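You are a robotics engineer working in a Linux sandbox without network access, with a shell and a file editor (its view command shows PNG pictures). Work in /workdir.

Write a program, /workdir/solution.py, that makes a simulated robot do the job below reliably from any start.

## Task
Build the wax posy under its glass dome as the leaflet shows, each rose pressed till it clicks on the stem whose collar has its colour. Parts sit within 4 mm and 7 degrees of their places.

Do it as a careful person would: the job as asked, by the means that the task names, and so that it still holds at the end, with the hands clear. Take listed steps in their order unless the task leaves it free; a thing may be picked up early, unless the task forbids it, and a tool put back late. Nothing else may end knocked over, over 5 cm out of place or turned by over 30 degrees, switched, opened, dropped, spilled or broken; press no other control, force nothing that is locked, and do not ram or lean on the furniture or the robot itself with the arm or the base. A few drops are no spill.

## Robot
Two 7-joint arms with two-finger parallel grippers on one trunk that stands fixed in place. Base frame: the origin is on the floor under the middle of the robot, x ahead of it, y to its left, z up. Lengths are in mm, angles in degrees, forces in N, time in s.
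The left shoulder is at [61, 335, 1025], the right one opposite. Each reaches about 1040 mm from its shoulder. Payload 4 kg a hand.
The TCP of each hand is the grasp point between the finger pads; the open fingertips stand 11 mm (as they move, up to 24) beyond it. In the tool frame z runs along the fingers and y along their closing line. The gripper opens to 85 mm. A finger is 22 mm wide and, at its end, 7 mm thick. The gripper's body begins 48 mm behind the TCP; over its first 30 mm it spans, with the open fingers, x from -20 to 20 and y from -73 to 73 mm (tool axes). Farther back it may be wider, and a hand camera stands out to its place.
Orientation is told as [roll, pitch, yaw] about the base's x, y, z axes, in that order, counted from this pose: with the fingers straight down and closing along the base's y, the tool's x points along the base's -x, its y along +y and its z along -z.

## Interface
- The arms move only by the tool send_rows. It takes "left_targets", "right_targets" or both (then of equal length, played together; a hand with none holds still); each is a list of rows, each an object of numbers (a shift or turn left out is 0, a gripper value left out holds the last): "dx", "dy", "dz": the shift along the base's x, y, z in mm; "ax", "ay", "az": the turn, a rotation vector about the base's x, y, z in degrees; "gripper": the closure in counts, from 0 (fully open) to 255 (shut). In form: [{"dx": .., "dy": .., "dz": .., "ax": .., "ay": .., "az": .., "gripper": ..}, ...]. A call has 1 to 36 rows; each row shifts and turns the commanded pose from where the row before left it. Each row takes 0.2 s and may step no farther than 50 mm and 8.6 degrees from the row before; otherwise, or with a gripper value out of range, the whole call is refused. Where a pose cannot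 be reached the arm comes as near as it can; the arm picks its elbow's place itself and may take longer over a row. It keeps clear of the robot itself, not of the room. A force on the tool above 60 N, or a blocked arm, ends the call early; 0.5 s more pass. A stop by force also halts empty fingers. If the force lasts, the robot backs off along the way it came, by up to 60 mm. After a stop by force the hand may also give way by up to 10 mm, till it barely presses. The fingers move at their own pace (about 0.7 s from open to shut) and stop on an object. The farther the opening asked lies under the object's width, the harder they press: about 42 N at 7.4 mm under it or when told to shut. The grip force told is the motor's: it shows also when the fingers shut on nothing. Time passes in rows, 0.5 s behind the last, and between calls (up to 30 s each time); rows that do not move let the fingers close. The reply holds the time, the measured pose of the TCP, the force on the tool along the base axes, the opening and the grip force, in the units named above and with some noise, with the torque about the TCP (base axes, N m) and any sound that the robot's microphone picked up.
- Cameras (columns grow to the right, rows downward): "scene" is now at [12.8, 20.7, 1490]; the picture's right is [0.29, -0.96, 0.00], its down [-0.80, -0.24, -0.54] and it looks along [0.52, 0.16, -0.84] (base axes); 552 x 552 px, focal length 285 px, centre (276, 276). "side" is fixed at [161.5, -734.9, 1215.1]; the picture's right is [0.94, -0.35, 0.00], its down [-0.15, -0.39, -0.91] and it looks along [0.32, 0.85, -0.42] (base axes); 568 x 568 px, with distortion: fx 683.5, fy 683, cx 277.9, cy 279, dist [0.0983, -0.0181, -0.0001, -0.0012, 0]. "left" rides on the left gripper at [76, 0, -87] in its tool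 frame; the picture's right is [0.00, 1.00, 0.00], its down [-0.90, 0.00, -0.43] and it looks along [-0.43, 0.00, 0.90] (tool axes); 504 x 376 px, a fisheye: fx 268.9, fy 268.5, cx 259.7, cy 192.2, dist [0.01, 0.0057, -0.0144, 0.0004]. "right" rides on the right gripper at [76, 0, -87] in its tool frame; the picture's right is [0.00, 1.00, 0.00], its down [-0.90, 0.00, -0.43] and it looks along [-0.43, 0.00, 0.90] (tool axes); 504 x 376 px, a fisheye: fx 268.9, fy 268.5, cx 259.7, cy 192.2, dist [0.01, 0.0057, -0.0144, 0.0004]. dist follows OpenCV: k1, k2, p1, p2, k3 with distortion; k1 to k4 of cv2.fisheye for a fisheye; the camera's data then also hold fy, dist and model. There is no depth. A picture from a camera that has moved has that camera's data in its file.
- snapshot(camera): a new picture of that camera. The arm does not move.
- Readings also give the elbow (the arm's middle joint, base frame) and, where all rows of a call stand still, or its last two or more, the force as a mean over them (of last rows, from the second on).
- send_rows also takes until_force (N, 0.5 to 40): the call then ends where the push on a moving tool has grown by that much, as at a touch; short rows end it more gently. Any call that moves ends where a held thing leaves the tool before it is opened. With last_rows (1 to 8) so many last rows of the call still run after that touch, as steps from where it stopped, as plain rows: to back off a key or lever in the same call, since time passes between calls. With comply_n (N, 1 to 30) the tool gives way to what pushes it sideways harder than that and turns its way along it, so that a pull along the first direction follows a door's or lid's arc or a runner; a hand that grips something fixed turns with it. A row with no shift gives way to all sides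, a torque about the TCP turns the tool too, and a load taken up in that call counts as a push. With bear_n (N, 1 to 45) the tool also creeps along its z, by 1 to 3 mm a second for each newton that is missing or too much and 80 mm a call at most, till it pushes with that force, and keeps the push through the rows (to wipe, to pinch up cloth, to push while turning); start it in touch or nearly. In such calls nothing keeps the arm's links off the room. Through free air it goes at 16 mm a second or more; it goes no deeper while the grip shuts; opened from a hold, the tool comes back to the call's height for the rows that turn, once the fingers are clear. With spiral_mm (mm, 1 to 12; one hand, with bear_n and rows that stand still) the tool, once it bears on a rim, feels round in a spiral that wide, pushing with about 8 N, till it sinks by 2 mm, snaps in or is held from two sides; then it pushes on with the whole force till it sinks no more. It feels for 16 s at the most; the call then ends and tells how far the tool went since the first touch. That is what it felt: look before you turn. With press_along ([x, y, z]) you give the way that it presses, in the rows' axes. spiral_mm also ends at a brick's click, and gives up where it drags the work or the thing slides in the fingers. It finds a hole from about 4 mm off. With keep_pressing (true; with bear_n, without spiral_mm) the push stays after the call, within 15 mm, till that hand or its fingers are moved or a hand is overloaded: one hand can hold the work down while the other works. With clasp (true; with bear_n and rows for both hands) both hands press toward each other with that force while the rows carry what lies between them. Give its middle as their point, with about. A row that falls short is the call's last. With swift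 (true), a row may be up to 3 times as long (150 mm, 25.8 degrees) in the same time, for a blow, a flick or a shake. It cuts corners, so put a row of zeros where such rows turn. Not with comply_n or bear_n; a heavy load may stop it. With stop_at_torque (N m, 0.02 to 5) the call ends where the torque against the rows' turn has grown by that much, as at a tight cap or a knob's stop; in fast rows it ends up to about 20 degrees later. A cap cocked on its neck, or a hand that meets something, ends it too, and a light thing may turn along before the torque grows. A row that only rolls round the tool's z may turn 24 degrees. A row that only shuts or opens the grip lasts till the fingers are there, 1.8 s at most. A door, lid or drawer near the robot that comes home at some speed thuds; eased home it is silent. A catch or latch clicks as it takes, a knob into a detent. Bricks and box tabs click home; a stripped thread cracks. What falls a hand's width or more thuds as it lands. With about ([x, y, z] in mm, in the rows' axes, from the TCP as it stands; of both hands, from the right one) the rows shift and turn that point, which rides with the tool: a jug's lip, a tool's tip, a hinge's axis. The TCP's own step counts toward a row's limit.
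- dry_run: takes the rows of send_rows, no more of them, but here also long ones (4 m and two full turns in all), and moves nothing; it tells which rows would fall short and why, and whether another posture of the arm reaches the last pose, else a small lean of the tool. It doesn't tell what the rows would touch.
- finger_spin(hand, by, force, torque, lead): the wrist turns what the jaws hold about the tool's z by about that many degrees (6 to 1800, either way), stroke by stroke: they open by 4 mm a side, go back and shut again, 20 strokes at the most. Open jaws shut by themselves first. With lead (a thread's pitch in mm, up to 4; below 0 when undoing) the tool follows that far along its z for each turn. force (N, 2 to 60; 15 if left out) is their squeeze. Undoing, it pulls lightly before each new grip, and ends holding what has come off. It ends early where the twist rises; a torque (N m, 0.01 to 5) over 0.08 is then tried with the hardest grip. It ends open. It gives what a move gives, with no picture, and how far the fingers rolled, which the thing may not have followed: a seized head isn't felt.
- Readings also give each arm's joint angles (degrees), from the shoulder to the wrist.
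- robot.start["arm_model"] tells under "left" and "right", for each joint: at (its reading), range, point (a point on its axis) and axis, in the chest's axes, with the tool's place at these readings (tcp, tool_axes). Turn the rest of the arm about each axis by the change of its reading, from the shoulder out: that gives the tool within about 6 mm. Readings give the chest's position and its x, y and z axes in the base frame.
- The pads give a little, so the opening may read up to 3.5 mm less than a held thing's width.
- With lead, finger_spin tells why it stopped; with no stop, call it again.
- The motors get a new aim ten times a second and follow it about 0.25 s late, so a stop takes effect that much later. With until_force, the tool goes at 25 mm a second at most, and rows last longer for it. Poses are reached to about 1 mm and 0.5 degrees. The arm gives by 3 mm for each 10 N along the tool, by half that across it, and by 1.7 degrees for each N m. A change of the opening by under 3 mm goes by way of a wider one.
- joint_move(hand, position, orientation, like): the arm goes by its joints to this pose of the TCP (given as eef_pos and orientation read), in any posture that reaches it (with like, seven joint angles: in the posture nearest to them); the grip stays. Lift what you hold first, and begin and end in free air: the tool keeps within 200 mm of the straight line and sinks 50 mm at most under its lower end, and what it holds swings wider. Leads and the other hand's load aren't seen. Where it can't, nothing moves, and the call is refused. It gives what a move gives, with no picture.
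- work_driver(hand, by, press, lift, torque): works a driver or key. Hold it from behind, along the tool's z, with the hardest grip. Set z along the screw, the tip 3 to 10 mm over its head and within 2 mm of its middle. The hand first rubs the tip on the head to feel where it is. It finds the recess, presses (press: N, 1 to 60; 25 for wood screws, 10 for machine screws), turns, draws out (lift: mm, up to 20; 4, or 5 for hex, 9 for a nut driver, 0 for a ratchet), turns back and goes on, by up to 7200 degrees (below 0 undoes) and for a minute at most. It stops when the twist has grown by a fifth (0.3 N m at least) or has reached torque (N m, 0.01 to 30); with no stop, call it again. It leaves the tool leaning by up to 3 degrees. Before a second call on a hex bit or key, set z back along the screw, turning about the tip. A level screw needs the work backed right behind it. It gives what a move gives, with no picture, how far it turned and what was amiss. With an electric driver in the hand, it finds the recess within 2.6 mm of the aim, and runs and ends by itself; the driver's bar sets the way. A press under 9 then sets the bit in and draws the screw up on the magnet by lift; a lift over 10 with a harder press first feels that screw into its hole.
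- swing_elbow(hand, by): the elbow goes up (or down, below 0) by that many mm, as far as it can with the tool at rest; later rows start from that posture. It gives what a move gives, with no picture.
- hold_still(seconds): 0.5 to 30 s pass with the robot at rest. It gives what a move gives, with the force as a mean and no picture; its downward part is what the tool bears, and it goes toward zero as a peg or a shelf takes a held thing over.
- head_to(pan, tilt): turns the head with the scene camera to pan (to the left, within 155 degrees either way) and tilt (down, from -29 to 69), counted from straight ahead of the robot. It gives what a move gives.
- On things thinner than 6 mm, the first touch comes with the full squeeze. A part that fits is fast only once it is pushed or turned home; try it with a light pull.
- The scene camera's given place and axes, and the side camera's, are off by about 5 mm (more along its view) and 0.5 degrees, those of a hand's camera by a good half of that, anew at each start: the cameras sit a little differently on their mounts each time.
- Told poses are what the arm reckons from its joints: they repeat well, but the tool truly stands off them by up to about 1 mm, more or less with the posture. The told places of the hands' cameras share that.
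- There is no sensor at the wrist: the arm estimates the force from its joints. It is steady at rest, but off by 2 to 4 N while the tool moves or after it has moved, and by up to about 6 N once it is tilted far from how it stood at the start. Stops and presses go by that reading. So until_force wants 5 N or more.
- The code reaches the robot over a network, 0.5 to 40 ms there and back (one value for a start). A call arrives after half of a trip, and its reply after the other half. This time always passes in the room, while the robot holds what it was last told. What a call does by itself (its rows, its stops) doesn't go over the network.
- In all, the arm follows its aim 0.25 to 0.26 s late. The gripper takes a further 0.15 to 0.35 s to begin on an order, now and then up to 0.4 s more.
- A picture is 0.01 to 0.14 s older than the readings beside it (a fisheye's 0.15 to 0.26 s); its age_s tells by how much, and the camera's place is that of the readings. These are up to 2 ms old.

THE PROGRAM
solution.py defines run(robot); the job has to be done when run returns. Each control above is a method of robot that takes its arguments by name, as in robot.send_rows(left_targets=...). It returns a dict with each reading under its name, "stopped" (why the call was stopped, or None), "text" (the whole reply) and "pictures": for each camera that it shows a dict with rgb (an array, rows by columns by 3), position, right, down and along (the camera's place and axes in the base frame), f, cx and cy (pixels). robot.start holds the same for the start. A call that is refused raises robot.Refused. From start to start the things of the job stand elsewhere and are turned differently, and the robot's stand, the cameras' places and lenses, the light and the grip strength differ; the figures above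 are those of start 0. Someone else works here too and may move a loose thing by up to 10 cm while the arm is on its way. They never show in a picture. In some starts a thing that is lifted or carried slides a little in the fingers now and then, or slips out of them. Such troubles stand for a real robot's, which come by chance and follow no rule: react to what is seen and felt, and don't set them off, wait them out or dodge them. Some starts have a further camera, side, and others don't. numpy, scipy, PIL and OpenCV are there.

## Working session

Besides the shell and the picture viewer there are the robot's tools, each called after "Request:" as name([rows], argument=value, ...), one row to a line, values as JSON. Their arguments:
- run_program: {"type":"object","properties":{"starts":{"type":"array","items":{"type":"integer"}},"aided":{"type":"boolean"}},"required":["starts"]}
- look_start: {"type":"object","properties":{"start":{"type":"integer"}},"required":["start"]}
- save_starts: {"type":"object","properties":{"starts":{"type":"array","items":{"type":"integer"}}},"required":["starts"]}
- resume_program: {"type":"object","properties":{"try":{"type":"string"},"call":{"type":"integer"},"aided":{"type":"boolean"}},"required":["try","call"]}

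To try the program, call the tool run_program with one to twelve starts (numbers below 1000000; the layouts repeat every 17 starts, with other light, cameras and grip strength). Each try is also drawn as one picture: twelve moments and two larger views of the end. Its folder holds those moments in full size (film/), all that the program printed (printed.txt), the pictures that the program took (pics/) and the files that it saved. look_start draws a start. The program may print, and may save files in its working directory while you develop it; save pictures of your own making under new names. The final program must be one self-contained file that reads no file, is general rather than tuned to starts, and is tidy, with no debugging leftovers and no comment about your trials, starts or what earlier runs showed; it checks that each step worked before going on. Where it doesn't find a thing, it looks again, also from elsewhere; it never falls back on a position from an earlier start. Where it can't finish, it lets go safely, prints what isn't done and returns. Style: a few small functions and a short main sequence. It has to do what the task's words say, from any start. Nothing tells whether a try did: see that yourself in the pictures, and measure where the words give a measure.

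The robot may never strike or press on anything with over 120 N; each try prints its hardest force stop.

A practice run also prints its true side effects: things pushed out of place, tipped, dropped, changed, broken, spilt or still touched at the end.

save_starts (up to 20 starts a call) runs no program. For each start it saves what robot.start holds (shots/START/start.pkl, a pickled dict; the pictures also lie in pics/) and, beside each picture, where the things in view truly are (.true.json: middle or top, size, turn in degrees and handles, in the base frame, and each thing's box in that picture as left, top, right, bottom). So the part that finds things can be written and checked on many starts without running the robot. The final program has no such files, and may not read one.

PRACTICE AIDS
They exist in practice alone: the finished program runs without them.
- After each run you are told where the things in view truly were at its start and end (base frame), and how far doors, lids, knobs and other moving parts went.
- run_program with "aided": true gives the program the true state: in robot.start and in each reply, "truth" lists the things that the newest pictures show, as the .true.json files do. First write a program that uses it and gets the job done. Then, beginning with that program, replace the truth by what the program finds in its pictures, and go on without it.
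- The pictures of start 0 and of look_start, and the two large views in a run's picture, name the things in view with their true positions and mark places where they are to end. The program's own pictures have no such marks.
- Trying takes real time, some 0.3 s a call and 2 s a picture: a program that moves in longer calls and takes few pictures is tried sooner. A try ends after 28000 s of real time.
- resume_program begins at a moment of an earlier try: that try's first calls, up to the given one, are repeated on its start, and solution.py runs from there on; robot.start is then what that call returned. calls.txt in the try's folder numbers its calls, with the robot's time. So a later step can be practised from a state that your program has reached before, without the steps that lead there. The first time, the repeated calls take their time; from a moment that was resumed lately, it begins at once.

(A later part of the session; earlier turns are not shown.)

```bash
cd /workdir; cat src/45_map.py src/50_plan.py
```

```text
# ---------------------------------------------------------------- the table and what stands on it

CELL = 2
GRID = np.dstack(np.meshgrid(np.arange(100., 1000, CELL), np.arange(-600., 800, CELL), [0.], indexing='ij'))[..., :3]


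def disc(radius):
    return cv2.getStructuringElement(cv2.MORPH_ELLIPSE, (2 * round(radius / CELL) + 1,) * 2)


def opened(mask, radius):
    return cv2.morphologyEx(np.uint8(mask), cv2.MORPH_OPEN, disc(radius))


def cells(points):
    index = np.clip(np.round((points[..., :2] - GRID[0, 0, :2]) / CELL), 0, np.array(GRID.shape[:2]) - 1).astype(int)
    return index[..., 0], index[..., 1]


def distances(point):
    return apart(GRID, point)


def blobs(mask):
    """The connected areas of a mask, the largest first."""
    _, labels, stats, _ = cv2.connectedComponentsWithStats(np.uint8(mask))
    return [labels == i for i in 1 + np.argsort(-stats[1:, cv2.CC_STAT_AREA])]


def from_above(views, colour, z):
    """For each cell of the grid, how many views show that colour there at that height, and how many see it."""
    shown, seen = 0, 0
    for view in views:
        pixels = view.pixels(GRID + z * UP)
        free = view.sample(view.free, pixels) > 0.9
        shown, seen = shown + free * view.sample(view.masks[colour], pixels), seen + free
    return shown, seen


def emboss(relief, shape, T):
    """Raises a map of heights to the top of a shape."""
    layer = np.zeros_like(relief)
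    slices = []
    for piece in shape:
        corners = apply(T, piece.corners)
        slices += [(level, corners[corners[:, 2] > level - 1]) for level in np.unique(np.ceil(corners[:, 2]))]
    for level, corners in best_first(slices)[::-1]:
        cv2.fillConvexPoly(layer, cv2.convexHull(np.int32(np.c_[cells(corners)[::-1]])), float(level))
    np.maximum(relief, layer, out=relief)


def find_rest(blob, views, height):
    """Shape and pose of the wooden rest that best explains an area of the map."""
    corners = cv2.boxPoints(cv2.minAreaRect(np.float32(GRID[blob, :2])))
    short, long = sorted((corners[1] - corners[0], corners[2] - corners[1]), key=np.linalg.norm)
    guess = pose(rot(z=heading(long) + 90), [*corners.mean(0), height])
    near = sorted(views, key=lambda view: np.linalg.norm(view.eye[:3, 3] - guess[:3, 3]))[:4]
    fits = [(shape, *fit(shape[:1], guess @ pose(p=[0, slide, 0]), near, [4, 8, 1, 0, 0, 3]))
            for shape in (REST_SHAPES[:1] if np.linalg.norm(short) > 70 else REST_SHAPES[1:]) for slide in (-12, 0, 12)]
    return best_first((share + overlap(shape[:1], T, near), shape, T) for shape, T, share in fits)[0][1:]


def find_leaflet(blob):
    """For each cell, how far it lies behind the foot of the leaflet whose shadow in the map is the blob."""
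    columns = np.flatnonzero(blob.any(0))
    y, front = GRID[0, columns, 1], GRID[blob[:, columns].argmax(0), 0, 0]
    slope, start = siegelslopes(front, y)
    behind = GRID[..., 0] - start - slope * GRID[..., 1] + 6
    ends = GRID[blob & (abs(behind - 60) < 30), 1]
    return np.where(abs(GRID[..., 1] - (ends.min() + ends.max()) / 2) < np.ptp(ends) / 2 + 4, behind, -1)


class Table:
    """Maps of what stays put: the table's top, the rests, the leaflet, the wall and other people's things."""

    def __init__(self, views, base):
        self.height, self.middle = base[2, 3], base[:3, 3]
        self.bare = blobs(opened(from_above(views, 'table', self.height)[0] > 0.9, 4))[0]
        top = cv2.fillConvexPoly(np.zeros_like(self.bare, np.uint8), cv2.convexHull(cv2.findNonZero(np.uint8(self.bare))), 1)
        shown, seen = from_above(views, 'wood', self.height + 9)
        wood = cv2.morphologyEx(opened((shown > 0.45 * seen + 0.5) * top, 3), cv2.MORPH_CLOSE, np.ones((1, 21)))
        self.taken = (top > 0) & ~self.bare & (wood == 0) & (distances(self.middle) > 80)
        behind = find_leaflet(blobs(opened(self.taken, 25))[0])
        self.taken &= behind < 0
        self.top = (cv2.dilate(top, disc(14)) > 0) & (behind < 14)
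        self.relief = np.float32(self.height + np.clip(behind / np.tan(np.radians(12)), 0, 300))
        self.relief[(cv2.dilate(top, disc(4)) == 0) & (behind < 0)] -= 15
        self.relief[GRID[..., 0] > GRID[top > 0, 0].max() - 4] = 2000
        for blob in blobs(wood):
            if blob.sum() * CELL ** 2 > 2500:
                emboss(self.relief, *find_rest(blob, views, self.height))

    def holds(self, points):
        return self.top[cells(points)] & (apart(points, self.middle) < KIT_RADIUS)

    def add_strangers(self, parts):
        """Whatever large thing is no part of the kit is given a wide berth."""
        for part in parts:
            if part.pose is not None:
                self.taken &= distances(part.pose[:3, 3]) > 50 + np.ptp(part.corners[:, 0]) / 2
        self.relief = np.maximum(self.relief, opened(self.taken, 16) * np.float32(self.height + 140))


# ---------------------------------------------------------------- planning

# Sideways and upward, for the fingers, their links and the rest of the arm: first the ample ones, then the least.
MARGINS = ((2, 0.8), (4, 3), (10, 8), (0, 0.3), (2, 1), (4, 4))
NOTHING, FOREARM = np.zeros((0, 3)), lathe((45, -35), (0, -55), count=8)
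CAMERA = (76, 0, -87)
STEEPEST = 60    # how far a hand may lean close over the table
Plan = namedtuple('Plan', 'cost arm part hand opening direct')


def shell(low, high, step):
    points = box(*(np.linspace(a, b, round((b - a) / step) + 2) for a, b in zip(low, high)))
    return points[((points == low) | (points == high)).any(1)]


def strip(width, *corners):
    """Points on a bent strip that runs through corners given as (y, z)."""
    line = np.vstack([np.linspace(a, b, 6) for a, b in zip(corners, corners[1:])])
    return np.array([(x, y, z) for x in np.linspace(-width / 2, width / 2, 5) for y, z in line])


@cache
def hand_points(opening):
    """Points on the hand and the wrist, in the tool's frame, and for each the margin that it needs."""
    y, z = opening / 2, fingertip(opening)
    finger = np.vstack([*(PAD_FACE + [0, y + depth, z] for depth in (0, 3.3, 6.6)), shell(*finger_boxes(opening)[1], 5)])
    links = np.vstack([strip(28, (y + 14, z - 35), (y + 31, z - 46), (61 + 0.3 * y, -60 - 0.56 * y), (38, -92)),
                       strip(39, (y + 13, z - 39), (y + 2, z - 39), (0, -46)), strip(39, (y + 13, z - 39), (38, -75))])
    rest = np.vstack([lathe(*((38 if z > -150 else 50, z) for z in range(-78, -380, -14)), count=18),
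                      shell((-56, -38, -122), (-30, 38, -79), 14), shell((37, -46, -160), (72, 46, -135), 14),
                      shell((38, -13, -113), (96, 13, -80), 14)])
    return (np.vstack([finger, mirrored(finger, 1), links, mirrored(links, 1), rest]),
            np.repeat([0, 1, 2], [2 * len(finger), 2 * len(links), len(rest)]))


def detours(arm, start, goal):
    """Level ways from over the start to over the goal: straight on, or bent round whatever may stand between."""
    for z in [max(start[2, 3], goal[2, 3])] + [goal[2, 3] + 50] * int(start[2, 3] > goal[2, 3] + 100):
        first, last = (moved(T, (z - T[2, 3]) * UP) for T in (start, goal))
        middle = arm.path(start, [last], 1e9, 1e9, least=2)[0]
        middle = moved(middle, [100, 0, z - middle[2, 3]])
        leave, come = (moved(T, [-100, -60 * T[1, 2], 0]) for T in (first, last))
        for via in ([], [come], [leave], [middle], [leave, come]):
            yield [first, *via, last]


class Room:
    """The height of everything but the part that is being handled."""

    def __init__(self, world, without=None):
        self.world, self.spots = world, {}
        self.relief = world.table.relief.copy() if world.table else np.zeros(GRID.shape[:2], np.float32)
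        for part in world.parts:
            if part is not without and part.pose is not None:
                emboss(self.relief, part.bulk, part.pose)
        self.grown = np.array([cv2.dilate(self.relief, disc(aside)) + up for aside, up in MARGINS])
        self.ground = world.table and Ground(world.table.height, self.grown[0])

    def gap(self, arm, T, *openings, tight=False, load=None):
        """How far the arm could sink from this pose. With a load, given as points, all margins are wide."""
        points, levels = map(np.concatenate, zip(*(hand_points(round(opening)) for opening in openings)))
        wrist = arm.shoulder + arm.span(T)
        forearm = np.linspace(wrist, (wrist + arm.top_elbow(T)) / 2 - 40 * UP, 6)[:, None] + FOREARM
        points = np.vstack([apply(T, points if load is None else np.vstack([points, load])), *forearm])
        levels = np.r_[levels, [2] * (len(points) - len(levels))] + 3 * tight if load is None else 2
        return (points[:, 2] - self.grown[(levels, *cells(points))]).min()

    def catches(self, T, opening):
        """Whether fingers that shut at this pose would catch something else."""
        between = box((-9, 0, 9), np.linspace(-opening / 2, opening / 2, 15), fingertip(opening) - np.array([8, 20, 32]))
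        between = apply(T, between)
        return (between[:, 2] < self.relief[cells(between)]).any()

    def hides(self, point, hand):
        """Whether something stands between a point and the camera of a hand at this pose."""
        sight = np.linspace(point, apply(hand, CAMERA), 60)
        sight = sight[apart(sight, point) > 12]
        return (sight[:, 2] < self.grown[(1, *cells(sight))]).any()

    def spacious(self, arm, T):
        """The nearest pose within easy reach at which the open hand has room."""
        options = [moved(T, [ahead, 0, 0]) for ahead in range(-120, 100, 20)]
        options = [moved(option, max(0, 5 - self.gap(arm, option, 85, load=NOTHING)) * UP) for option in options]
        return min(options, key=lambda option: np.linalg.norm(option - T) + 2000 * max(0, arm.strain(option) - 0.95))

    def route(self, arm, start, goal, opening, load=NOTHING):
        """Waypoints up, across and down to the goal, as low as is safe, and the highest strain on the way."""
        def gap(T):
            if min(np.linalg.norm((T - end)[:2, 3]) for end in (start, goal)) > 15:
                return self.gap(arm, T, opening, load=load)
            room = self.gap(arm, T, opening, tight=True)
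            return room if room > -300 else 0    # no rise helps a hand that stands beside the wall

        ways = []
        for way in detours(arm, start, goal):
            across = [T for T in arm.path(start, way, 12, 3) if abs(T[2, 3] - way[0][2, 3]) < 0.01]
            rise = np.clip(4 - min(map(gap, across)), 0, 300)
            strain = max(arm.strain(moved(T, rise * UP)) for T in across[::-3]) + (rise == 300)
            strain -= max(0, arm.strain(start) - 1)
            score = -rise - 30 * (len(way) - 2) - 2000 * max(0, strain - 1)
            ways.append((score, [moved(T, rise * UP) for T in way] + [goal], strain))
            if score > -90:
                break
        return best_first(ways)[0][1:]


def direct_grasps(part, T):
    """Cost, pose and opening of hands that hold the part, lying at T, in a way that suits its seat."""
    upright = T[2, 2] > 0.9
    for side in range(0, 360, 15) if upright and len(part.spins) > 1 else (90, -90):
        for rank, lean in enumerate(part.leans):
            R = T[:3, :3] @ hand_turn(side, -lean)
            for extra, pad in [(0, (0, 0, -part.bite)), (1, (-4.6, 0, -6))][:1 if upright else 2]:
                if R[2, 2] < -0.47 and (upright or R[2, 2] > -0.9):
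                    hand = pose(R, apply(T, part.grip) - R @ (pad + fingertip(part.width) * UP))
                    for room in (13, 8):
                        yield min(rank, 3) + rank / 4 + extra + 3 * (room < 10), hand, part.width + room


def rough_grasps(part, T):
    """The same for hands that pinch it anywhere, just well enough to lay it down in a better way."""
    corners, ups = apply(T, part.corners), np.array([T[:3, :3] @ lying[2, :3] for tilt, lying in part.lyings if tilt >= 0])
    for yaw, pitch, roll in product(range(0, 360, 15), (0, 15, -15, 30, -30, 45, -45, 60), (0, 12, -12)):
        R = hand_turn(yaw, pitch) @ rot(x=roll)
        skew = np.degrees(np.arcsin(abs(R[:, 1] @ T[:3, 2])))
        cost = skew / 5 + abs(pitch) / 20 + abs(roll) / 5 + max(0, angle(ups, -R[:, 2]).min() - STEEPEST) / 6
        for rank, along in enumerate(part.pinches):
            centre = apply(T, part.grip + along * UP)
            local = (corners - centre) @ R
            local = local[(abs(local[:, 0]) < 11) & (local[:, 2] < 12)]
            if len(local) and np.ptp(local[:, 1]) < 60:
                low, high = local[:, 1].min(), local[:, 1].max()
                left, right = (local[abs(local[:, 1] - side) < 1.5].mean(0) for side in (low, high))
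                hand = pose(R, centre - R @ [-4.6 * np.sign(pitch), -(low + high) / 2, fingertip(high - low) - 6])
                hand[2, 3] += min(left @ R[2], right @ R[2])
                for room in (12, 7):
                    yield cost + rank + 3 * (room < 10), hand, high - low + room


def seatings(room, arm, part, hold, start, tight=True):
    """Numbers of the seats that the arm can serve with the part held so, and the hand there; the best first."""
    options, openings = [], (part.width, part.width + 9)
    for number, seat in enumerate(part.seats()):
        hand = seat @ inverse(hold)
        strain = max(arm.strain(hand), arm.strain(moved(hand, part.hovers[0] * UP)))
        if strain < 1 and room.gap(arm, hand, *openings, tight=tight) > 0:
            turn = abs(arm.course(hand)[3] - arm.course(start)[3])
            outside = hand[:2, 0] @ (seat[:2, 3] - part.support.pose[:2, 3]) / SOCKET_CIRCLE
            gap = np.clip(room.gap(arm, hand, *openings), -6, 6)
            hidden = part.clicks and room.hides(seat[:3, 3] - 7 * UP, moved(hand, part.hovers[1] * UP))
            cost = 4 * strain ** 4 + turn / 120 + outside - gap / 2 + 5 * (gap < 0) + 4 * hidden
            options.append((-cost, number, hand))
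    return best_first(options)


def clearance(mask):
    return CELL * cv2.distanceTransform(np.uint8(mask), cv2.DIST_L2, 5)


def free_spots(room, part, near):
    """Spots on the bare table with room for the part and a hand, each with all headings; the best first."""
    table = room.world.table
    free = clearance(table.bare & (room.relief <= table.height + 1) & (distances(table.middle) < KIT_RADIUS - 20))
    airy = clearance(table.top & (room.relief < table.height + 50))
    size = np.ptp(part.corners[:, 0]) / 2 + 30
    merit = np.minimum(free, size + 20) / 10 + np.minimum(airy, 120) / 40 - distances(near) / 150
    merit -= sum(3 * (distances(spot) < 60) for spot in part.laid_at)
    spots = [(merit[cells(spot)], spot) for spot in GRID[::15, ::15][free[::15, ::15] > size]]
    return product([spot for _, spot in best_first(spots)[:80]], range(0, 360, 30))


def handy_spots(room, part, tilt, near):
    """Those spots and headings at which the part, lying at this tilt, is easy to take again."""
    lying = part.resting(tilt, 0, UP, 0)
    grasps, lowest, count = (rough_grasps, 0, 1) if tilt < 0 else (direct_grasps, -3, 24)
    grasps = ((hand, opening) for _, hand, opening in sorted(grasps(part, lying), key=itemgetter(0))
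              if apply(hand, hand_points(round(opening))[0])[:, 2].min() > lowest)
    onward = [(arm, inverse(lying) @ hand, opening) for hand, opening in islice(grasps, count)
              for arm in room.world.arms if tilt < 0 or seatings(room, arm, part, inverse(hand) @ lying, arm.pose)]
    for spot, turn in free_spots(room, part, near):
        T = part.resting(tilt, turn, spot, room.world.table.height + 4)
        if any(arm.strain(T @ grasp) < 0.88 and room.gap(arm, T @ grasp, opening + 14) > 0
               for arm, grasp, opening in onward):
            yield spot, turn


def lay_downs(room, arm, part, hold, opening, near, anywhere=True):
    """Hands that lay the part on such a spot. One that lay on its back is stood on end, so that it topples over."""
    options = [(angle(lying[2, :3] @ hold[:3, :3].T, -UP), tilt, lying) for tilt, lying in part.lyings]
    upright = [(lean, tilt, lying) for lean, tilt, lying in options if tilt >= 0 and lean < STEEPEST + 70]
    lean, tilt, lying = min(upright or options, key=itemgetter(0))
    back = -(lying @ inverse(hold))[:3, 2]
    held = rot(*rotvec(swing(back, UP)) * (1 - STEEPEST / max(STEEPEST, lean))) @ lying[:3, :3]
    if tilt not in room.spots:
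        room.spots[tilt] = list(islice(handy_spots(room, part, tilt, near), 150))
    others = free_spots(room, part, room.world.table.middle) if anywhere or lean > 90 else []
    for spot, turn in chain(room.spots[tilt], others):
        hand = part.placed(rot(z=turn) @ held, spot, room.world.table.height + 1) @ inverse(hold)
        gap = room.gap(arm, hand, opening, opening + 14, tight=True) if arm.strain(hand) < 0.92 else -99
        if gap > -12:
            yield moved(hand, max(0, -gap) * UP)


def fitting(room, part, grasps):
    """Those of the grasps for which there is room, raised a little where the fingers need it."""
    for (cost, hand, opening), arm in product(grasps, room.world.arms):
        strain = arm.strain(hand)
        rise = max(0, -room.gap(arm, hand, opening, opening - 10, tight=True)) if strain < 1 else 99
        if rise < 5.5 and not room.catches(moved(hand, rise * UP), opening):
            hand = moved(hand, rise * UP)
            crowded = np.clip(-room.gap(arm, hand, opening), 0, 6)
            turn = abs(arm.course(hand)[3] - arm.course(arm.pose)[3])
            failures = sum(np.linalg.norm((hand - other) * [20, 20, 20, 1]) < 10 for other in part.failures)
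            cost += 4 * strain ** 4 + turn / 200 + 1.5 * (arm is not room.world.busy) + (rise ** 2 + crowded) / 2
            yield cost + 4 * failures, arm, hand, opening


def plans(world, part, direct):
    """Ways to take the part, roughly the best first, for which there is also a way to put it down."""
    room = Room(world, part)
    grasps = sorted((direct_grasps if direct else rough_grasps)(part, part.pose), key=itemgetter(0))
    options = sorted(fitting(room, part, grasps), key=itemgetter(0))[:80]
    for tight, (cost, arm, hand, opening) in product((False, True), options):
        hold = inverse(hand) @ part.pose
        if direct:
            goals = [goal for *_, goal in seatings(room, arm, part, hold, hand, tight)]
        else:
            goals = lay_downs(room, arm, part, hold, opening - 7, hand[:3, 3], tight)
        for goal in islice(goals, 2):
            there, strain = room.route(arm, arm.pose, moved(hand, 70 * UP), opening)
            onward, more = room.route(arm, hand, moved(goal, 45 * UP), opening - 7, apply(hold, part.corners))
            if max(strain, more) < 1.1:
                yield Plan(cost, arm, part, hand, opening, direct), there + [hand] + onward + [goal]
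```

```bash
cd /workdir; cat src/60_job.py; cat dev/hook.py; cat dev/build.sh
```

```text
# ---------------------------------------------------------------- looking round

class World:
    def __init__(self, robot):
        self.arms = [Arm(robot, 'left'), Arm(robot, 'right')]
        self.busy = self.table = self.lost_at = None
        self.confused = True
        self.base, leaves = Base(), []
        self.holder = holder = Holder(self.base)
        leaves += [Leaf(holder, leaves) for _ in SLOTS]
        stems = [Stem(holder, colour) for colour in STEMS]
        self.steps = [[holder], leaves, stems, *([rose] for rose in map(Rose, stems, STEMS)), [Dome(self.base)]]
        self.parts = [self.base] + sum(self.steps, [])


def travel(world, arm, goal):
    load = apply(arm.hold, arm.part.corners) if arm.part else NOTHING
    way, _ = Room(world, arm.part).route(arm, arm.pose, goal, arm.opening, load)
    arm.go(*way, step=25 if arm.part else 40)
    arm.raise_elbow()


def use(world, arm):
    """Clears the air over the table for this arm, or of both arms."""
    if world.busy:
        world.busy.unwind()
    if world.busy not in (None, arm):
        travel(world, world.busy, world.busy.parking)
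    world.busy = arm


def picture(world, arm):
    view = arm.look()
    for part in world.parts:
        if part.done and isinstance(part, (Holder, Leaf)):
            view.discount(apply(part.pose, part.corners), part is world.holder)
    return view


def look_from(world, arm, spot, pitch=0, opening=85):
    """A picture from over the table, with the camera as nearly on the robot's side as the wrist allows."""
    use(world, arm)
    yaw = heading(arm.span(pose(hand_turn(0, pitch), spot))) + 25 * arm.sign
    travel(world, arm, Room(world).spacious(arm, pose(hand_turn(yaw if yaw * arm.sign > 0 else 0, pitch), spot)))
    arm.grip(opening)
    return picture(world, arm)


def find_base(world):
    for arm in (*world.arms, None):
        use(world, arm)
    for y in (50, 250, -100):
        views = [look_from(world, world.arms[0], [350, y, 1050], -10)]
        grounds = (Ground(height, GRID[..., 2] + height) for height in range(640, 860, 20))
        found = best_first(match for ground in grounds
                           for match in recognise(world.base, views, ground, lambda at: at[:, 0] < 800, Base.rests))
        if found and found[0].score > world.base.least:
            world.base.pose, world.base.done = found[0].pose, True
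            return
    raise Mishap('the base is nowhere to be seen')


def follow_base(world, views):
    """Measures the base by its rim; if it has been moved, so has all that stands on it."""
    before = world.base.pose
    shown, seen = from_above(views, 'walnut', before[2, 3] + 12)
    rim = cv2.filter2D(np.float32(shown / (seen + 0.5)), -1, np.float32(disc(70) - np.pad(disc(54), 8)))
    T = pose(p=GRID[np.unravel_index((rim * (distances(before[:3, 3]) < 150)).argmax(), rim.shape)] + before[2, 3] * UP)
    for reach in (16, 8):
        T = fit(BASE_SHAPE, T, views, [9, 9, 9 * (not world.holder.done), 0, 0, 0], reach=reach)[0]
    if not world.holder.done or np.linalg.norm(T - before) > 4:
        for part in world.parts:
            if part.done:
                part.pose = moved(part.pose, (T - before)[:3, 3])


def sweep(world, back):
    """Pictures of the whole kit from both hands, with the fingers opened differently in each."""
    views = []
    for arm, offsets in zip(world.arms, ((325, 275, 155, 105), (25, -25, -125, -175, -275, -325))):
        for i, (offset, opening) in enumerate(zip(offsets, (85, 60, 40, 25, 10, 85))):
            steep = i % 4 in (0, 3)
            spot = world.base.pose[:3, 3] + [-back - 20 * steep, offset, 260]
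            views.append(look_from(world, arm, spot, 0 if steep else -20, opening))
    return views


def all_rests(world, part):
    """Every way in which the part may lie, also in or on its seat."""
    seats = part.places()[:1] if part.support.done else []
    return part.rests + part.odd_rests + [(0, seat[2, 3] + up - world.table.height) for seat in seats for up in (0, 8)]


def find(world, part, views, rests, centre=UP, reach=np.inf):
    """Notes where the views show the part within reach of a centre, if that beats its best match; tells if it's sure."""
    def vacant(spots):
        free = world.table.holds(spots)
        for other in world.parts:
            if other is not part and other.pose is not None and other.wax == part.wax and other.width >= part.width:
                free &= np.linalg.norm(spots - apply(other.pose, other.mark), axis=-1) > 20
        return free

    def allowed(spots):
        return vacant(spots) & (apart(spots, centre) < reach)

    for match in recognise(part, views, Room(world, part).ground, allowed, rests):
        mark = apply(match.pose, part.mark)
        merit = match.score - 0.05 * sum(apart(mark, spot) < 20 for spot in part.missed_at)
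        if match.score > part.least and merit > part.merit and vacant(mark):
            part.score, part.merit, part.pose = match.score, merit, match.pose
            part.doubtful = not match.usual or merit < part.sure
    return part.merit >= part.sure


def inspect(world, part):
    """Looks for the part from close by: where it was last seen, where a hand lost something, and on the holder."""
    marks = [] if part.pose is None else [apply(part.pose, part.mark)]
    for mark in (world.lost_at, world.base.pose[:3, 3] + 40 * UP):
        if mark is not None and all(apart(mark, other) > 50 for other in marks):
            marks.append(mark)
    for mark in marks:
        arm = min(world.arms, key=lambda arm: abs(arm.shoulder[1] - mark[1]) - 200 * (arm is world.busy))
        views = [look_from(world, arm, np.maximum(mark + offset, [290, -999, 0]))
                 for offset in ([-30, 65, 105], [-90, 0, 105], [-30, -65, 105])]
        if mark is marks[0]:
            part.forget()
        if any(find(world, part, views, all_rests(world, part), mark, reach) for reach in (25, 150)):
            break
    part.doubtful = False
    part.done = part.pose is not None and part.support.done and part.is_seated() and part.clicked == part.clicks


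def survey(world):
    """Finds every loose part, the widest first; looks again from other places while one is missing."""
    if not world.base.done:
        find_base(world)
    views = []
    for back in (50, 130, 10):
        loose = sorted((part for part in world.parts if not part.done), key=lambda part: -part.width)
        views += sweep(world, back)
        if world.table is None:
            for arm in world.arms:
                calibrate(arm, [view for view in views if view.arm is arm])
        follow_base(world, views)
        world.table = Table(views, world.base.pose)
        for part in loose:
            part.forget()
        for part in loose:
            find(world, part, views, part.rests) or find(world, part, views, all_rests(world, part))
        world.table.add_strangers(world.parts)
        for part in loose:
            if part.pose is None and world.lost_at is not None:
                inspect(world, part)
        if all(part.pose is not None for part in loose):
            return


# ---------------------------------------------------------------- taking a part

def choose(world, parts):
    """The best way that the arm can really go to take the first of these parts or its like, or else another."""
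    first = [part for part in parts if part.name == parts[0].name]
    for group, direct, limit in ((first, True, 10), (first, False, 12), (parts, True, 99), (parts, False, 99)):
        ways = merge(*(plans(world, part, direct) for part in group), key=lambda way: way[0].cost)
        for plan, waypoints in islice(takewhile(lambda way: way[0].cost < limit, ways), 25):
            use(world, plan.arm)
            if plan.arm.reaches(waypoints):
                return plan
    raise Mishap(f'there is no way to take the {parts[0].name}')


def still_there(world, part, view):
    """Measures the part once more, unless the hand hides it; tells whether it lies as it was thought to."""
    if view.sees(apply(part.pose, part.corners)).mean() < 0.5:
        return True
    score, T, _ = settle(part, part.pose, [view], Room(world, part).ground)
    if score > 0.55 * part.score:
        part.pose = T
    return part.pose is T


def take(world, plan):
    """Looks at the part twice on the way down and grips it; tells whether it is held."""
    arm, part = plan.arm, plan.part
    local, part.doubtful = inverse(part.pose) @ plan.hand, True
    arm.grip(min(arm.opening, plan.opening))
    travel(world, arm, moved(plan.hand, 70 * UP))
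    arm.grip(plan.opening)
    for height in (35, 0):
        if not still_there(world, part, picture(world, arm)):
            return False
        if np.linalg.norm((part.pose @ local - plan.hand)[:3, 3]) > 5:
            part.doubtful = False
            return False
        if arm.touch(moved(part.pose @ local, height * UP)) > 4:
            arm.rise(70)
            return False
    hold = inverse(arm.pose) @ part.pose
    arm.grip(0)
    if abs(arm.opening - part.width) < 3.5 or not plan.direct and arm.opening > 3:
        arm.part, arm.hold, arm.held_at, part.pose = part, hold, arm.opening, None
    else:
        let_go(arm, plan.opening, 70)
    return arm.part is part


def let_go(arm, opening, rise):
    arm.part = None
    arm.grip(opening)
    arm.rise(rise)


# ---------------------------------------------------------------- putting it in its seat

def measure_hold(arm, view):
    """Corrects how the part sits between the fingers, where it may have slid or turned."""
    part = arm.part
    pivot = pose(p=apply(arm.hold, part.grip))
    step = 260 / np.linalg.norm(part.corners - part.grip, axis=1).max()
    fits = []
    for n in range(-4, 5):
        guess = pivot @ pose(rot(y=n * step)) @ inverse(pivot) @ arm.hold
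        T, share = fit(part.held_shape, guess, [view], part.slack, pivot, in_hand=True)
        fits.append((share - 0.015 * abs(n), T))
    share, T = best_first(fits)[0]
    if share > 0.45:
        arm.hold = T


def has_slid(arm, view):
    part = arm.part
    grip = apply(arm.hold, part.grip)
    T, share = fit(part.seated_shape, arm.hold, [view], part.slack, pose(p=grip), in_hand=True)
    return share > 0.3 and np.linalg.norm(apply(T, part.grip) - grip) > 2


def aim(arm, number):
    """Measures the hold from high up, against the table, and the seat from close by; returns the seat."""
    part = arm.part
    for height in part.hovers:
        for _ in range(3):
            arm.go(moved(part.seats()[number] @ inverse(arm.hold), height * UP), step=20)
            view, before = arm.look(), arm.hold
            if not part.support.refresh([view]):
                raise Mishap(f'the {part.support.name} is not where it was')
            if height == part.hovers[0]:
                measure_hold(arm, view)
            if angle(before[:3, 2], arm.hold[:3, 2]) < 3:
                break
    return part.seats()[number]


def feel_down(arm, hand, past=-0.5, lag=1.7):
    """Lowers the hand in small steps until it is held up or the part clicks; returns how far over its goal it stays."""
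    level = arm.pose[2, 3]
    while hand[2, 3] - past < arm.pose[2, 3] < level + lag and not arm.part.clicked:
        arm.send([{'dz': -2.5}])
        level -= 2.5
    reached = arm.pose[2, 3]
    arm.send([{'dz': 0.8 * max(0, reached - level)}])
    return reached - hand[2, 3]


def click(arm, hand):
    """Presses a rose on. One that sits on its stem without a click is let settle and pressed again."""
    for again in (True, True, False):
        if not -1.5 < feel_down(arm, hand, 2.5, 6) < 3.5 or arm.part.clicked or not again:
            return arm.part.clicked
        arm.grip(arm.part.width + 9)
        arm.go(moved(hand, 2 * UP))
        arm.grip(0)


def insert(arm, hand):
    """Tells whether the part went home."""
    part = arm.part
    arm.go(moved(hand, (part.depth + 9) * UP), moved(hand, (part.depth + 3) * UP), step=20)
    if part.clicks:
        return click(arm, hand)
    return feel_down(arm, hand) < part.depth - 4.5 and not (isinstance(part, Stem) and has_slid(arm, arm.look()))


def put(world, arm):
    """Carries the held part to its seat, sets it in and checks that it stands there."""
    use(world, arm)
    part, room = arm.part, Room(world)
    for _, number, hand in seatings(room, arm, part, arm.hold, arm.pose)[:6]:
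        way, _ = room.route(arm, arm.pose, moved(hand, part.hovers[0] * UP), arm.opening, apply(arm.hold, part.corners))
        if arm.reaches(way + [hand]):
            break
    else:
        raise Mishap(f'the {part.name} cannot be brought to its seat')
    travel(world, arm, way[-1])
    for ahead, aside, twist in part.probes:
        hand = aim(arm, number) @ pose(rot(z=twist)) @ inverse(arm.hold)
        if insert(arm, moved(hand, rot(z=heading(hand[:3, 0])) @ [ahead, aside, 0])):
            break
        arm.rise(part.depth + 10)
    else:
        raise Mishap(f'the {part.name} does not go in')
    part.pose = part.seats()[number]
    let_go(arm, part.width + 9, 40)
    views = [arm.look()]
    part.done = part.refresh(views) and presence(part, part.pose, views) > 0.3 and part.is_seated()
    if not part.done:
        raise Mishap(f'the {part.name} is not in its seat')


def lay_down(world, arm):
    """Lays the held part on a free spot of the table or, if the arm reaches none, on whatever is below."""
    use(world, arm)
    part, room = arm.part, Room(world)
    for hand in islice(lay_downs(room, arm, part, arm.hold, arm.opening, arm.pose[:3, 3]), 30):
        way, strain = room.route(arm, arm.pose, moved(hand, 25 * UP), arm.opening, apply(arm.hold, part.corners))
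        if strain < 1.1 and arm.reaches(way + [hand]):
            travel(world, arm, way[-1])
            feel_down(arm, hand)
            break
    else:
        arm.touch(moved(arm.pose, (world.table.height - arm.pose[2, 3]) * UP))
    part.pose = arm.pose @ arm.hold
    part.laid_at.append(apply(part.pose, part.mark))
    let_go(arm, arm.opening + 12, 70)


# ---------------------------------------------------------------- the job

def free_hand(world):
    arm = world.busy
    if arm and arm.holds() and not arm.part.clicked:
        lay_down(world, arm)
    elif arm:
        world.lost_at = np.r_[arm.pose[:2, 3], world.table.height + 30] if arm.part else world.lost_at
        let_go(arm, arm.opening + 5, 40)


def install_one(world, parts):
    for part in parts:
        if part.pose is not None and (part.doubtful or part.is_seated()):
            inspect(world, part)
        if part.done:
            return
    found = [part for part in parts if part.pose is not None]
    if not found:
        raise Mishap(f'the {parts[0].name} is not found')
    on_holder = [part for part in found if apart(apply(part.pose, part.mark), world.base.pose[:3, 3]) < 50]
    plan = choose(world, on_holder or found)
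    part = plan.part
    if take(world, plan):
        return (put if plan.direct else lay_down)(world, plan.arm)
    part.failures.append(plan.hand)
    part.missed_at.append(apply(part.pose, part.mark))
    if len(part.failures) % 3 == 0:
        raise Mishap(f'the {part.name} was missed three times')


def install(world, parts):
    """Brings these parts to their seats, looking round again after each mishap; tells whether all are there."""
    for _ in range(12 * len(parts)):
        try:
            if world.confused:
                free_hand(world)
                survey(world)
            world.confused = False
            install_one(world, [part for part in parts if not part.done])
        except Mishap as mishap:
            print(f'Looking round again, as {mishap}.')
            world.confused = True
        if all(part.done for part in parts):
            return True
    return False


def withdraw(world):
    for _ in range(3):
        try:
            free_hand(world)
            return use(world, None)
        except Mishap as mishap:
            print(f'The hands are not clear yet, as {mishap}.')


def run(robot):
    world = World(robot)
    all(install(world, parts) for parts in world.steps)
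    withdraw(world)
    missing = [part.name for part in world.parts[1:] if not part.done]
    print('Not done: ' + ', '.join(missing) if missing else 'The posy stands under its dome.')


# ======================================================== development hooks
import pickle, sys, time, traceback, inspect as inspect_
MAX_MISHAPS, MAX_T, STOP_AT, P_DROP = 8, 2600, None, 0.12
_run = run
def run(robot):
    LOG, F, S = [], open('trace.txt', 'w'), dict(t=0., truth=[], W=None, n=0)
    np.set_printoptions(suppress=True, linewidth=220, precision=1)
    G = globals()
    def note(*a): print('%6.1f' % S['t'], *a, file=F, flush=True)
    def six(T): return np.r_[T[:3, 3], rotvec(T[:3, :3])]
    def where(): return '<'.join([f.function for f in inspect_.stack(0)[2:9] if f.function not in ('w', 'run', '<genexpr>', '<lambda>')][:3])
    NAMES = {'base': 'walnut base', 'holder': 'green stem holder', 'leaf': 'wax leaf', 'dome': 'glass dome', 'yellow stem': 'short stem', 'red stem': 'medium stem', 'pink stem': 'long stem', 'white stem': 'tall stem', **{c + ' rose': c + ' wax rose' for c in STEMS}}
    def err(part, T):
        if T is None: return 'None'
        c = apply(T, (0, 6, 24) if part.name == 'leaf' else (0, 0, part.corners[:, 2].max() / 2))
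        s = 'at %s tilt %.0f' % (c, angle(T[:3, 2], UP)) + (' yaw %.0f' % heading(T[:3, 0]) if part.name in ('leaf', 'holder') else '')
        tr = [t for t in S['truth'] if t['name'] == NAMES[part.name]]
        if tr:
            t = min(tr, key=lambda t: np.linalg.norm(c - t['centre'])); s += ' ERR %s true tilt %s yaw %s' % (c - t['centre'], t['tilt'], t['yaw'])
        return s
    class Spy:
        Refused, start = robot.Refused, robot.start
        def __getattr__(self, name):
            def call(**k):
                if S['t'] > MAX_T or S['n'] > MAX_MISHAPS: raise KeyboardInterrupt
                try: r = getattr(robot, name)(**k)
                except robot.Refused as e: note('   REFUSED', name, str(e)[:400], str(k)[:200]); raise
                if name == 'joint_move': note('   joint_move', r['text'][:200].replace('\n', ' | '))
                S['t'] = r.get('clock', S['t'])
                if r.get('truth') is not None and name == 'snapshot': S['truth'] = r['truth']
                if name == 'snapshot': S['pic'] = r['pictures'][k['camera']]
                if name == 'dry_run' and 'every row is in reach' not in r['text']: note('   dry', r['text'][:300].replace('\n', ' | '))
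                if name == 'send_rows':
                    x = {a: b for a, b in r.items() if not a.startswith(('left_', 'right_', 'chest', 'head', 'stops so far', 'left joints', 'right joints')) and a not in ('clock', 'text', 'pictures', 'truth') and b}
                    if x: note('   reply', str(x)[:400])
                    S['last'] = r
                    for a, b in k.items():
                        if a.endswith('_targets') and b == [{'dz': -2.5}]: S.setdefault('z', []).append((r[a[:-7] + 'eef_pos'][2], r[a[:-7] + 'ft_force'][2]))
                if name == 'swing_elbow': note('   elbow', round(k['by']))
                return r
            return call
    def wrap_(owner, name, after, before=None):
        f = getattr(owner, name) if owner else G[name]
        def w(*a, **k):
            pre = before(*a, **k) if before else None
            t0 = time.process_time(); r = f(*a, **k); S['cpu'] = time.process_time() - t0; after(r, pre, *a, **k); return r
        setattr(owner, name, w) if owner else G.__setitem__(name, w)
    def looked(v, pre, arm):
        v.n = len(LOG); W = S['W']
        LOG.append(dict(tag=where(), cam=arm.side, pic=S['pic'], pose=arm.pose, opening=arm.opening, truth=S['truth'], mount=arm.mount, t=S['t'], table=arm.table_colour,
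                        part=arm.part and W.parts.index(arm.part), hold=arm.hold, poses=[p.pose for p in W.parts], done=[p.done for p in W.parts]))
        if 'sweep' not in where() or arm.joints[1] < 5: note('  look', v.n, where(), arm.course(arm.pose), 'j', np.int32(arm.joints))
    wrap_(Arm, 'look', looked)
    wrap_(World, '__init__', lambda r, p, w, *a: S.__setitem__('W', w))
    def surveyed(r, p, W):
        S['truth'] = [t for l in LOG[-10:] for t in l['truth']]
        note('SURVEY table %.1f' % W.table.height, 'mounts', [six(a.mount) for a in W.arms], 'cpu %.0f' % S['cpu'])
        for q in W.parts:
            if not q.done: note('    ', q.name, '%.2f' % q.score, 'ODD' if q.doubtful else '', err(q, q.pose))
    wrap_(None, 'survey', surveyed)
    def dump(W, parts):
        S['k'] = S.get('k', 0) + 1
        import gzip
        pickle.dump(dict(table=W.table.__dict__, poses=[p.pose for p in W.parts], done=[p.done for p in W.parts], arms=[a.pose for a in W.arms], joints=[a.joints for a in W.arms], busy=W.arms.index(W.busy), truth=S['truth']), gzip.open('choose%d.pkl' % S['k'], 'wb', 1))
        if parts[0].name == STOP_AT: raise KeyboardInterrupt
    wrap_(None, 'choose', lambda *a: None, dump)
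    wrap_(None, 'choose', lambda p, _, W, parts: note('PLAN', S['k'], p.part.name, p.arm.side, 'direct' if p.direct else 'ROUGH', 'cost %.1f' % p.cost, p.arm.course(p.hand), 'open %.0f' % p.opening, 'lean %.0f' % angle(-p.hand[:3, 2], p.part.pose[:3, 2]), 'cpu %.1f' % S['cpu']))
    wrap_(None, 'settle', lambda r, p, *a, **k: S.__setitem__('score', r[0]))
    wrap_(None, 'still_there', lambda r, pre, W, part, view: note('  still', r, 'score %.2f/%.2f' % (S['score'], part.score), 'moved', apply(part.pose, part.mark) - apply(pre, part.mark), err(part, part.pose)), lambda W, part, view: part.pose)
    wrap_(None, 'inspect', lambda r, pre, W, part: note('INSPECT', part.name, 'score %.2f' % part.score, err(part, part.pose), 'cpu %.0f' % S['cpu']))
    wrap_(None, 'has_slid', lambda r, pre, arm, view: note('  slid', r, 'share %.2f' % S['shares'][-1], apply(S['T'], arm.part.grip) - apply(arm.hold, arm.part.grip), rotvec(S['T'][:3, :3] @ arm.hold[:3, :3].T), err(arm.part, view.hand @ arm.hold)))
    wrap_(None, 'take', lambda r, p, W, plan: note('  take', r, 'opening', plan.arm.opening, 'F', S['last'].get(plan.arm.side + '_ft_force')))
    def fitted_(r, p, *a, **k): S.setdefault('shares', []).append(r[1]); S['shares'] = S['shares'][-9:]; S['T'] = r[0]
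    wrap_(None, 'fit', fitted_)
    wrap_(None, 'measure_hold', lambda r, pre, arm, view: note('  hold', 'share %.2f' % max(S['shares']), 'moved', apply(arm.hold, arm.part.grip) - apply(pre, arm.part.grip), rotvec(arm.hold[:3, :3] @ pre[:3, :3].T), err(arm.part, view.hand @ arm.hold)), lambda arm, view: arm.hold)
    wrap_(Part, 'refresh', lambda r, pre, part, views: note('  refresh', part.name, 'share %.2f' % S['shares'][-1], 'presence %.2f' % presence(part, part.pose, views), 'moved', part.pose[:3, 3] - pre[:3, 3], err(part, part.pose)), lambda part, views: part.pose)
    wrap_(None, 'feel_down', lambda r, pre, arm, hand, *a: note('  feel left %.1f of %d' % (r, arm.part.depth), 'xy', arm.pose[:2, 3] - hand[:2, 3], 'snap' * arm.part.clicked, 'steps', -np.diff([pre] + [z for z, f in S['z']]), 'Fz', np.int32([f for z, f in S['z']][-3:])), lambda arm, *a: S.__setitem__('z', []) or arm.pose[2, 3])
    wrap_(Arm, 'touch', lambda r, pre, arm, T: r > 1.5 and note('  touch left %.1f' % r))
    wrap_(None, 'lay_down', lambda r, pre, W, arm: note('  laid down', arm.course(arm.pose)))
    wrap_(Mishap, '__init__', lambda r, p, e, text: S.__setitem__('n', S['n'] + 1) or note('MISHAP', text, where(), S['W'].busy and (S['W'].busy.course(S['W'].busy.pose), np.int32(S['W'].busy.joints))))
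    rng = np.random.default_rng(int(abs(sum(robot.start['left_eef_pos']) + sum(robot.start['right_joint angles'])) * 10))
    def drop(arm, what):
        note('INJECT', what, arm.part.name, arm.course(arm.pose)); arm.part.drop = None
        arm.grip(arm.opening + 14); arm.grip(0)
    def before_put(W, arm):
        p = arm.part
        if not hasattr(p, 'drop'): p.drop = p.name != 'dome' and rng.random() < P_DROP and int(rng.uniform(3, 32))
    wrap_(None, 'put', lambda *a: None, before_put)
    send_ = Arm.send
    def send(arm, rows):
        n = getattr(arm.part, 'drop', None)
        if n and n <= len(rows): send_(arm, rows[:n]); drop(arm, 'carry')
        elif n: arm.part.drop -= len(rows)
        send_(arm, rows)
    Arm.send = send
    try:
        _run(Spy())
    except KeyboardInterrupt:
        print('ABORTED')
    except Exception:
        note(traceback.format_exc()); print(traceback.format_exc()[-600:])
    finally:
        print('t=%.0f' % S['t']); pickle.dump(LOG, open('log.pkl', 'wb'))
cd /workdir; cat src/*.py > solution.py; [ "$1" = final ] || cat dev/hook.py >> solution.py; python3 -m py_compile solution.py && wc -l solution.py
```

```bash
cd /workdir; sh dev/build.sh; cat dev/w.py; cat dev/t34.py; cat dev/sum.sh; ls runs | tail -15; python3 -m pyflakes solution.py 2>/dev/null | head
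```

```text
1630 solution.py
# rebuilds the World of a run as it was just before look number i (or after the last look, with i=None)
exec(open('/workdir/dev/t10.py').read().split("def world_of")[0])
def rebuild(run,i,busy=None):
    L=log(run); W=World(FR()); last=max(k for k in range(i+1) if 'sweep' in L[k]['tag']); first=last
    while 'sweep' in L[first-1]['tag']: first-=1
    first=max(first,last-9); f='/tmp/tab_%s_%d.pkl'%(run,last)
    nxt=L[min(i+1,len(L)-1)]
    for p,T,d in zip(W.parts,nxt['poses'],nxt['done']): p.pose=T; p.done=d; p.score=0.8
    if not os.path.exists(f):
        t=Table([view(run,k) for k in range(first,last+1)],W.base.pose)
        ref=next((l['poses'] for l in L[last+1:] if 'sweep' not in l['tag']),nxt['poses'])
        t.add_strangers([types.SimpleNamespace(pose=T,corners=p.corners) for p,T in zip(W.parts,ref)]); pickle.dump(t.__dict__,open(f,'wb'))
    W.table=Table.__new__(Table); W.table.__dict__=pickle.load(open(f,'rb'))
    W.busy=W.arms[L[i]['cam']=='right']; W.busy.pose=L[i]['pose']; W.busy.opening=L[i]['opening']
    return W
def dumped(path):
    import gzip; d=pickle.load(gzip.open('/workdir/runs/'+path,'rb')); W=World(FR()); W.table=Table.__new__(Table); W.table.__dict__=d['table']; W.table.middle=d['poses'][0][:3,3]
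    for p,T,done in zip(W.parts,d['poses'],d['done']): p.pose=T; p.done=done; p.score=0.8
    for a,T,j in zip(W.arms,d['arms'],d['joints']): a.pose=T; a.joints=j
    W.busy=W.arms[d['busy']]; return W
def why(W,p,direct,n=5):
    room=Room(W,p); t0=time.time()
    G=sorted(direct_grasps(p,p.pose) if direct else rough_grasps(p),key=itemgetter(0))
    F=sorted(fitting(W,room,p,G),key=itemgetter(0))
    R=[(hand,o,a) for c,hand,o in G for a in W.arms if a.strain(hand)<1]
    print(p.name,'direct' if direct else 'rough',len(G),'reach',len(R),'fit',len(F),'best gap %.1f'%max([-99]+[room.gap(a,h,o,min(o-7,p.width)) for h,o,a in R]),'%.1fs'%(time.time()-t0))
    for cost,arm,hand,o in F[:n]:
        hold=inverse(hand)@p.pose; t0=time.time()
        goals=[g for *_,g in seatings(room,arm,p,hold,hand)] if direct else list(islice(lay_downs(W,room,arm,p,hold,hand),2))
        there,s=room.route(arm,arm.pose,moved(hand,70*UP),o)
        on=[room.route(arm,hand,moved(g,45*UP),p.width,apply(hold,p.corners)) for g in goals[:2]]
        print('   ',arm.side,'%.1f'%cost,arm.course(hand).round(),'there z %.0f s %.2f'%(there[-2][2,3],s),'goals',len(goals),['z %.0f s %.2f'%(w[-2][2,3],s) for w,s in on],'%.1fs'%(time.time()-t0))
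def relief_pic(W,centre,half=50,size=300,without=None):
    i,j=cells(np.asarray(centre,float)); R=np.pad(Room(W,without).relief,half,mode='edge')[i:i+2*half,j:j+2*half]
    return np.ascontiguousarray(cv2.resize(cv2.applyColorMap(np.uint8(np.clip((R-740)*4,0,255)),cv2.COLORMAP_JET)[::-1,::-1,::-1],(size,size),interpolation=cv2.INTER_NEAREST))
import glob,re,sys,numpy as np
rows=[]
for f in sorted(sum((glob.glob('/workdir/runs/%s*/trace.txt'%a) for a in sys.argv[1:]),[])):
    part=None; cur=None
    for l in open(f):
        m=re.match(r'\s*([\d.]+) PLAN (\d+ )?([a-z ]+?) (left|right) (\w+)',l)
        if m: part=m[3]; cur=dict(run=f.split('/')[-2],t=m[1],part=part,r=[],feel=[]); rows.append(cur)
        m=re.search(r'refresh (\w+) stem share (\S+) presence (\S+) .* tilt (\d+) ERR \[(.*?)\]',l)
        if m and part and 'rose' in part: cur['r'].append((float(m[2]),float(m[3]),int(m[4]),np.linalg.norm(np.float64(m[5].split())[:2])))
        m=re.search(r'feel left (\S+) of (\d+)',l)
        if m and cur: cur['feel'].append('snap' in l)
R=[c for c in rows if c['r']]
for col in ('yellow','red','pink','white'):
    X=np.array([c['r'][1][:4] for c in R if c['part'].startswith(col) and len(c['r'])>1])
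    print(col,len(X),'share',np.percentile(X[:,0],[0,10,50]).round(2),'presence',np.percentile(X[:,1],[0,10,25,50]).round(2),'tilt',np.percentile(X[:,2],[50,90,100]),'err',np.percentile(X[:,3],[50,90,100]).round(1))
for c in R:
    if c['feel']!=[True] or min(r[1] for r in c['r'][:2])<0.4: print(c['run'],c['t'],c['part'],[tuple(round(float(x),2) for x in r) for r in c['r'][:2]],''.join('S' if s else '-' for s in c['feel']))
#!/bin/sh
# dev/sum.sh run... : only what is out of the ordinary
for r in "$@"; do echo "== $r"; python3 - $r <<'P'
import sys,re
out=[]; 
for l in open('/workdir/runs/%s/trace.txt'%sys.argv[1]):
    l=re.sub(r' +',' ',l.strip()).replace('[ ','[').replace('array','').replace('true tilt','tt').replace(', dtype=int32','')
    m=re.search(r'feel left (\S+) of (\d+)',l)
    odd=any(k in l for k in('MISHAP','INJECT','ROUGH','take False','still False','slid True','REFUSED','joint_move','Traceback','Error')) or 'None' in l and 'reply' not in l and 'at' not in l.split()
    if m and (float(m[1])>int(m[2])-4.5 and 'snap' not in l or m[2]=='8' and 'snap' not in l): odd=True
    if odd: out.append(l[:150])
print('\n'.join(out))
P
done
023_start46
023_start47
023_start48
024_start51
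024_start53
024_start54
024_start55
024_start56
024_start57
024_start58
024_start59
024_start60
024_start62
024_start63
024_start66
```

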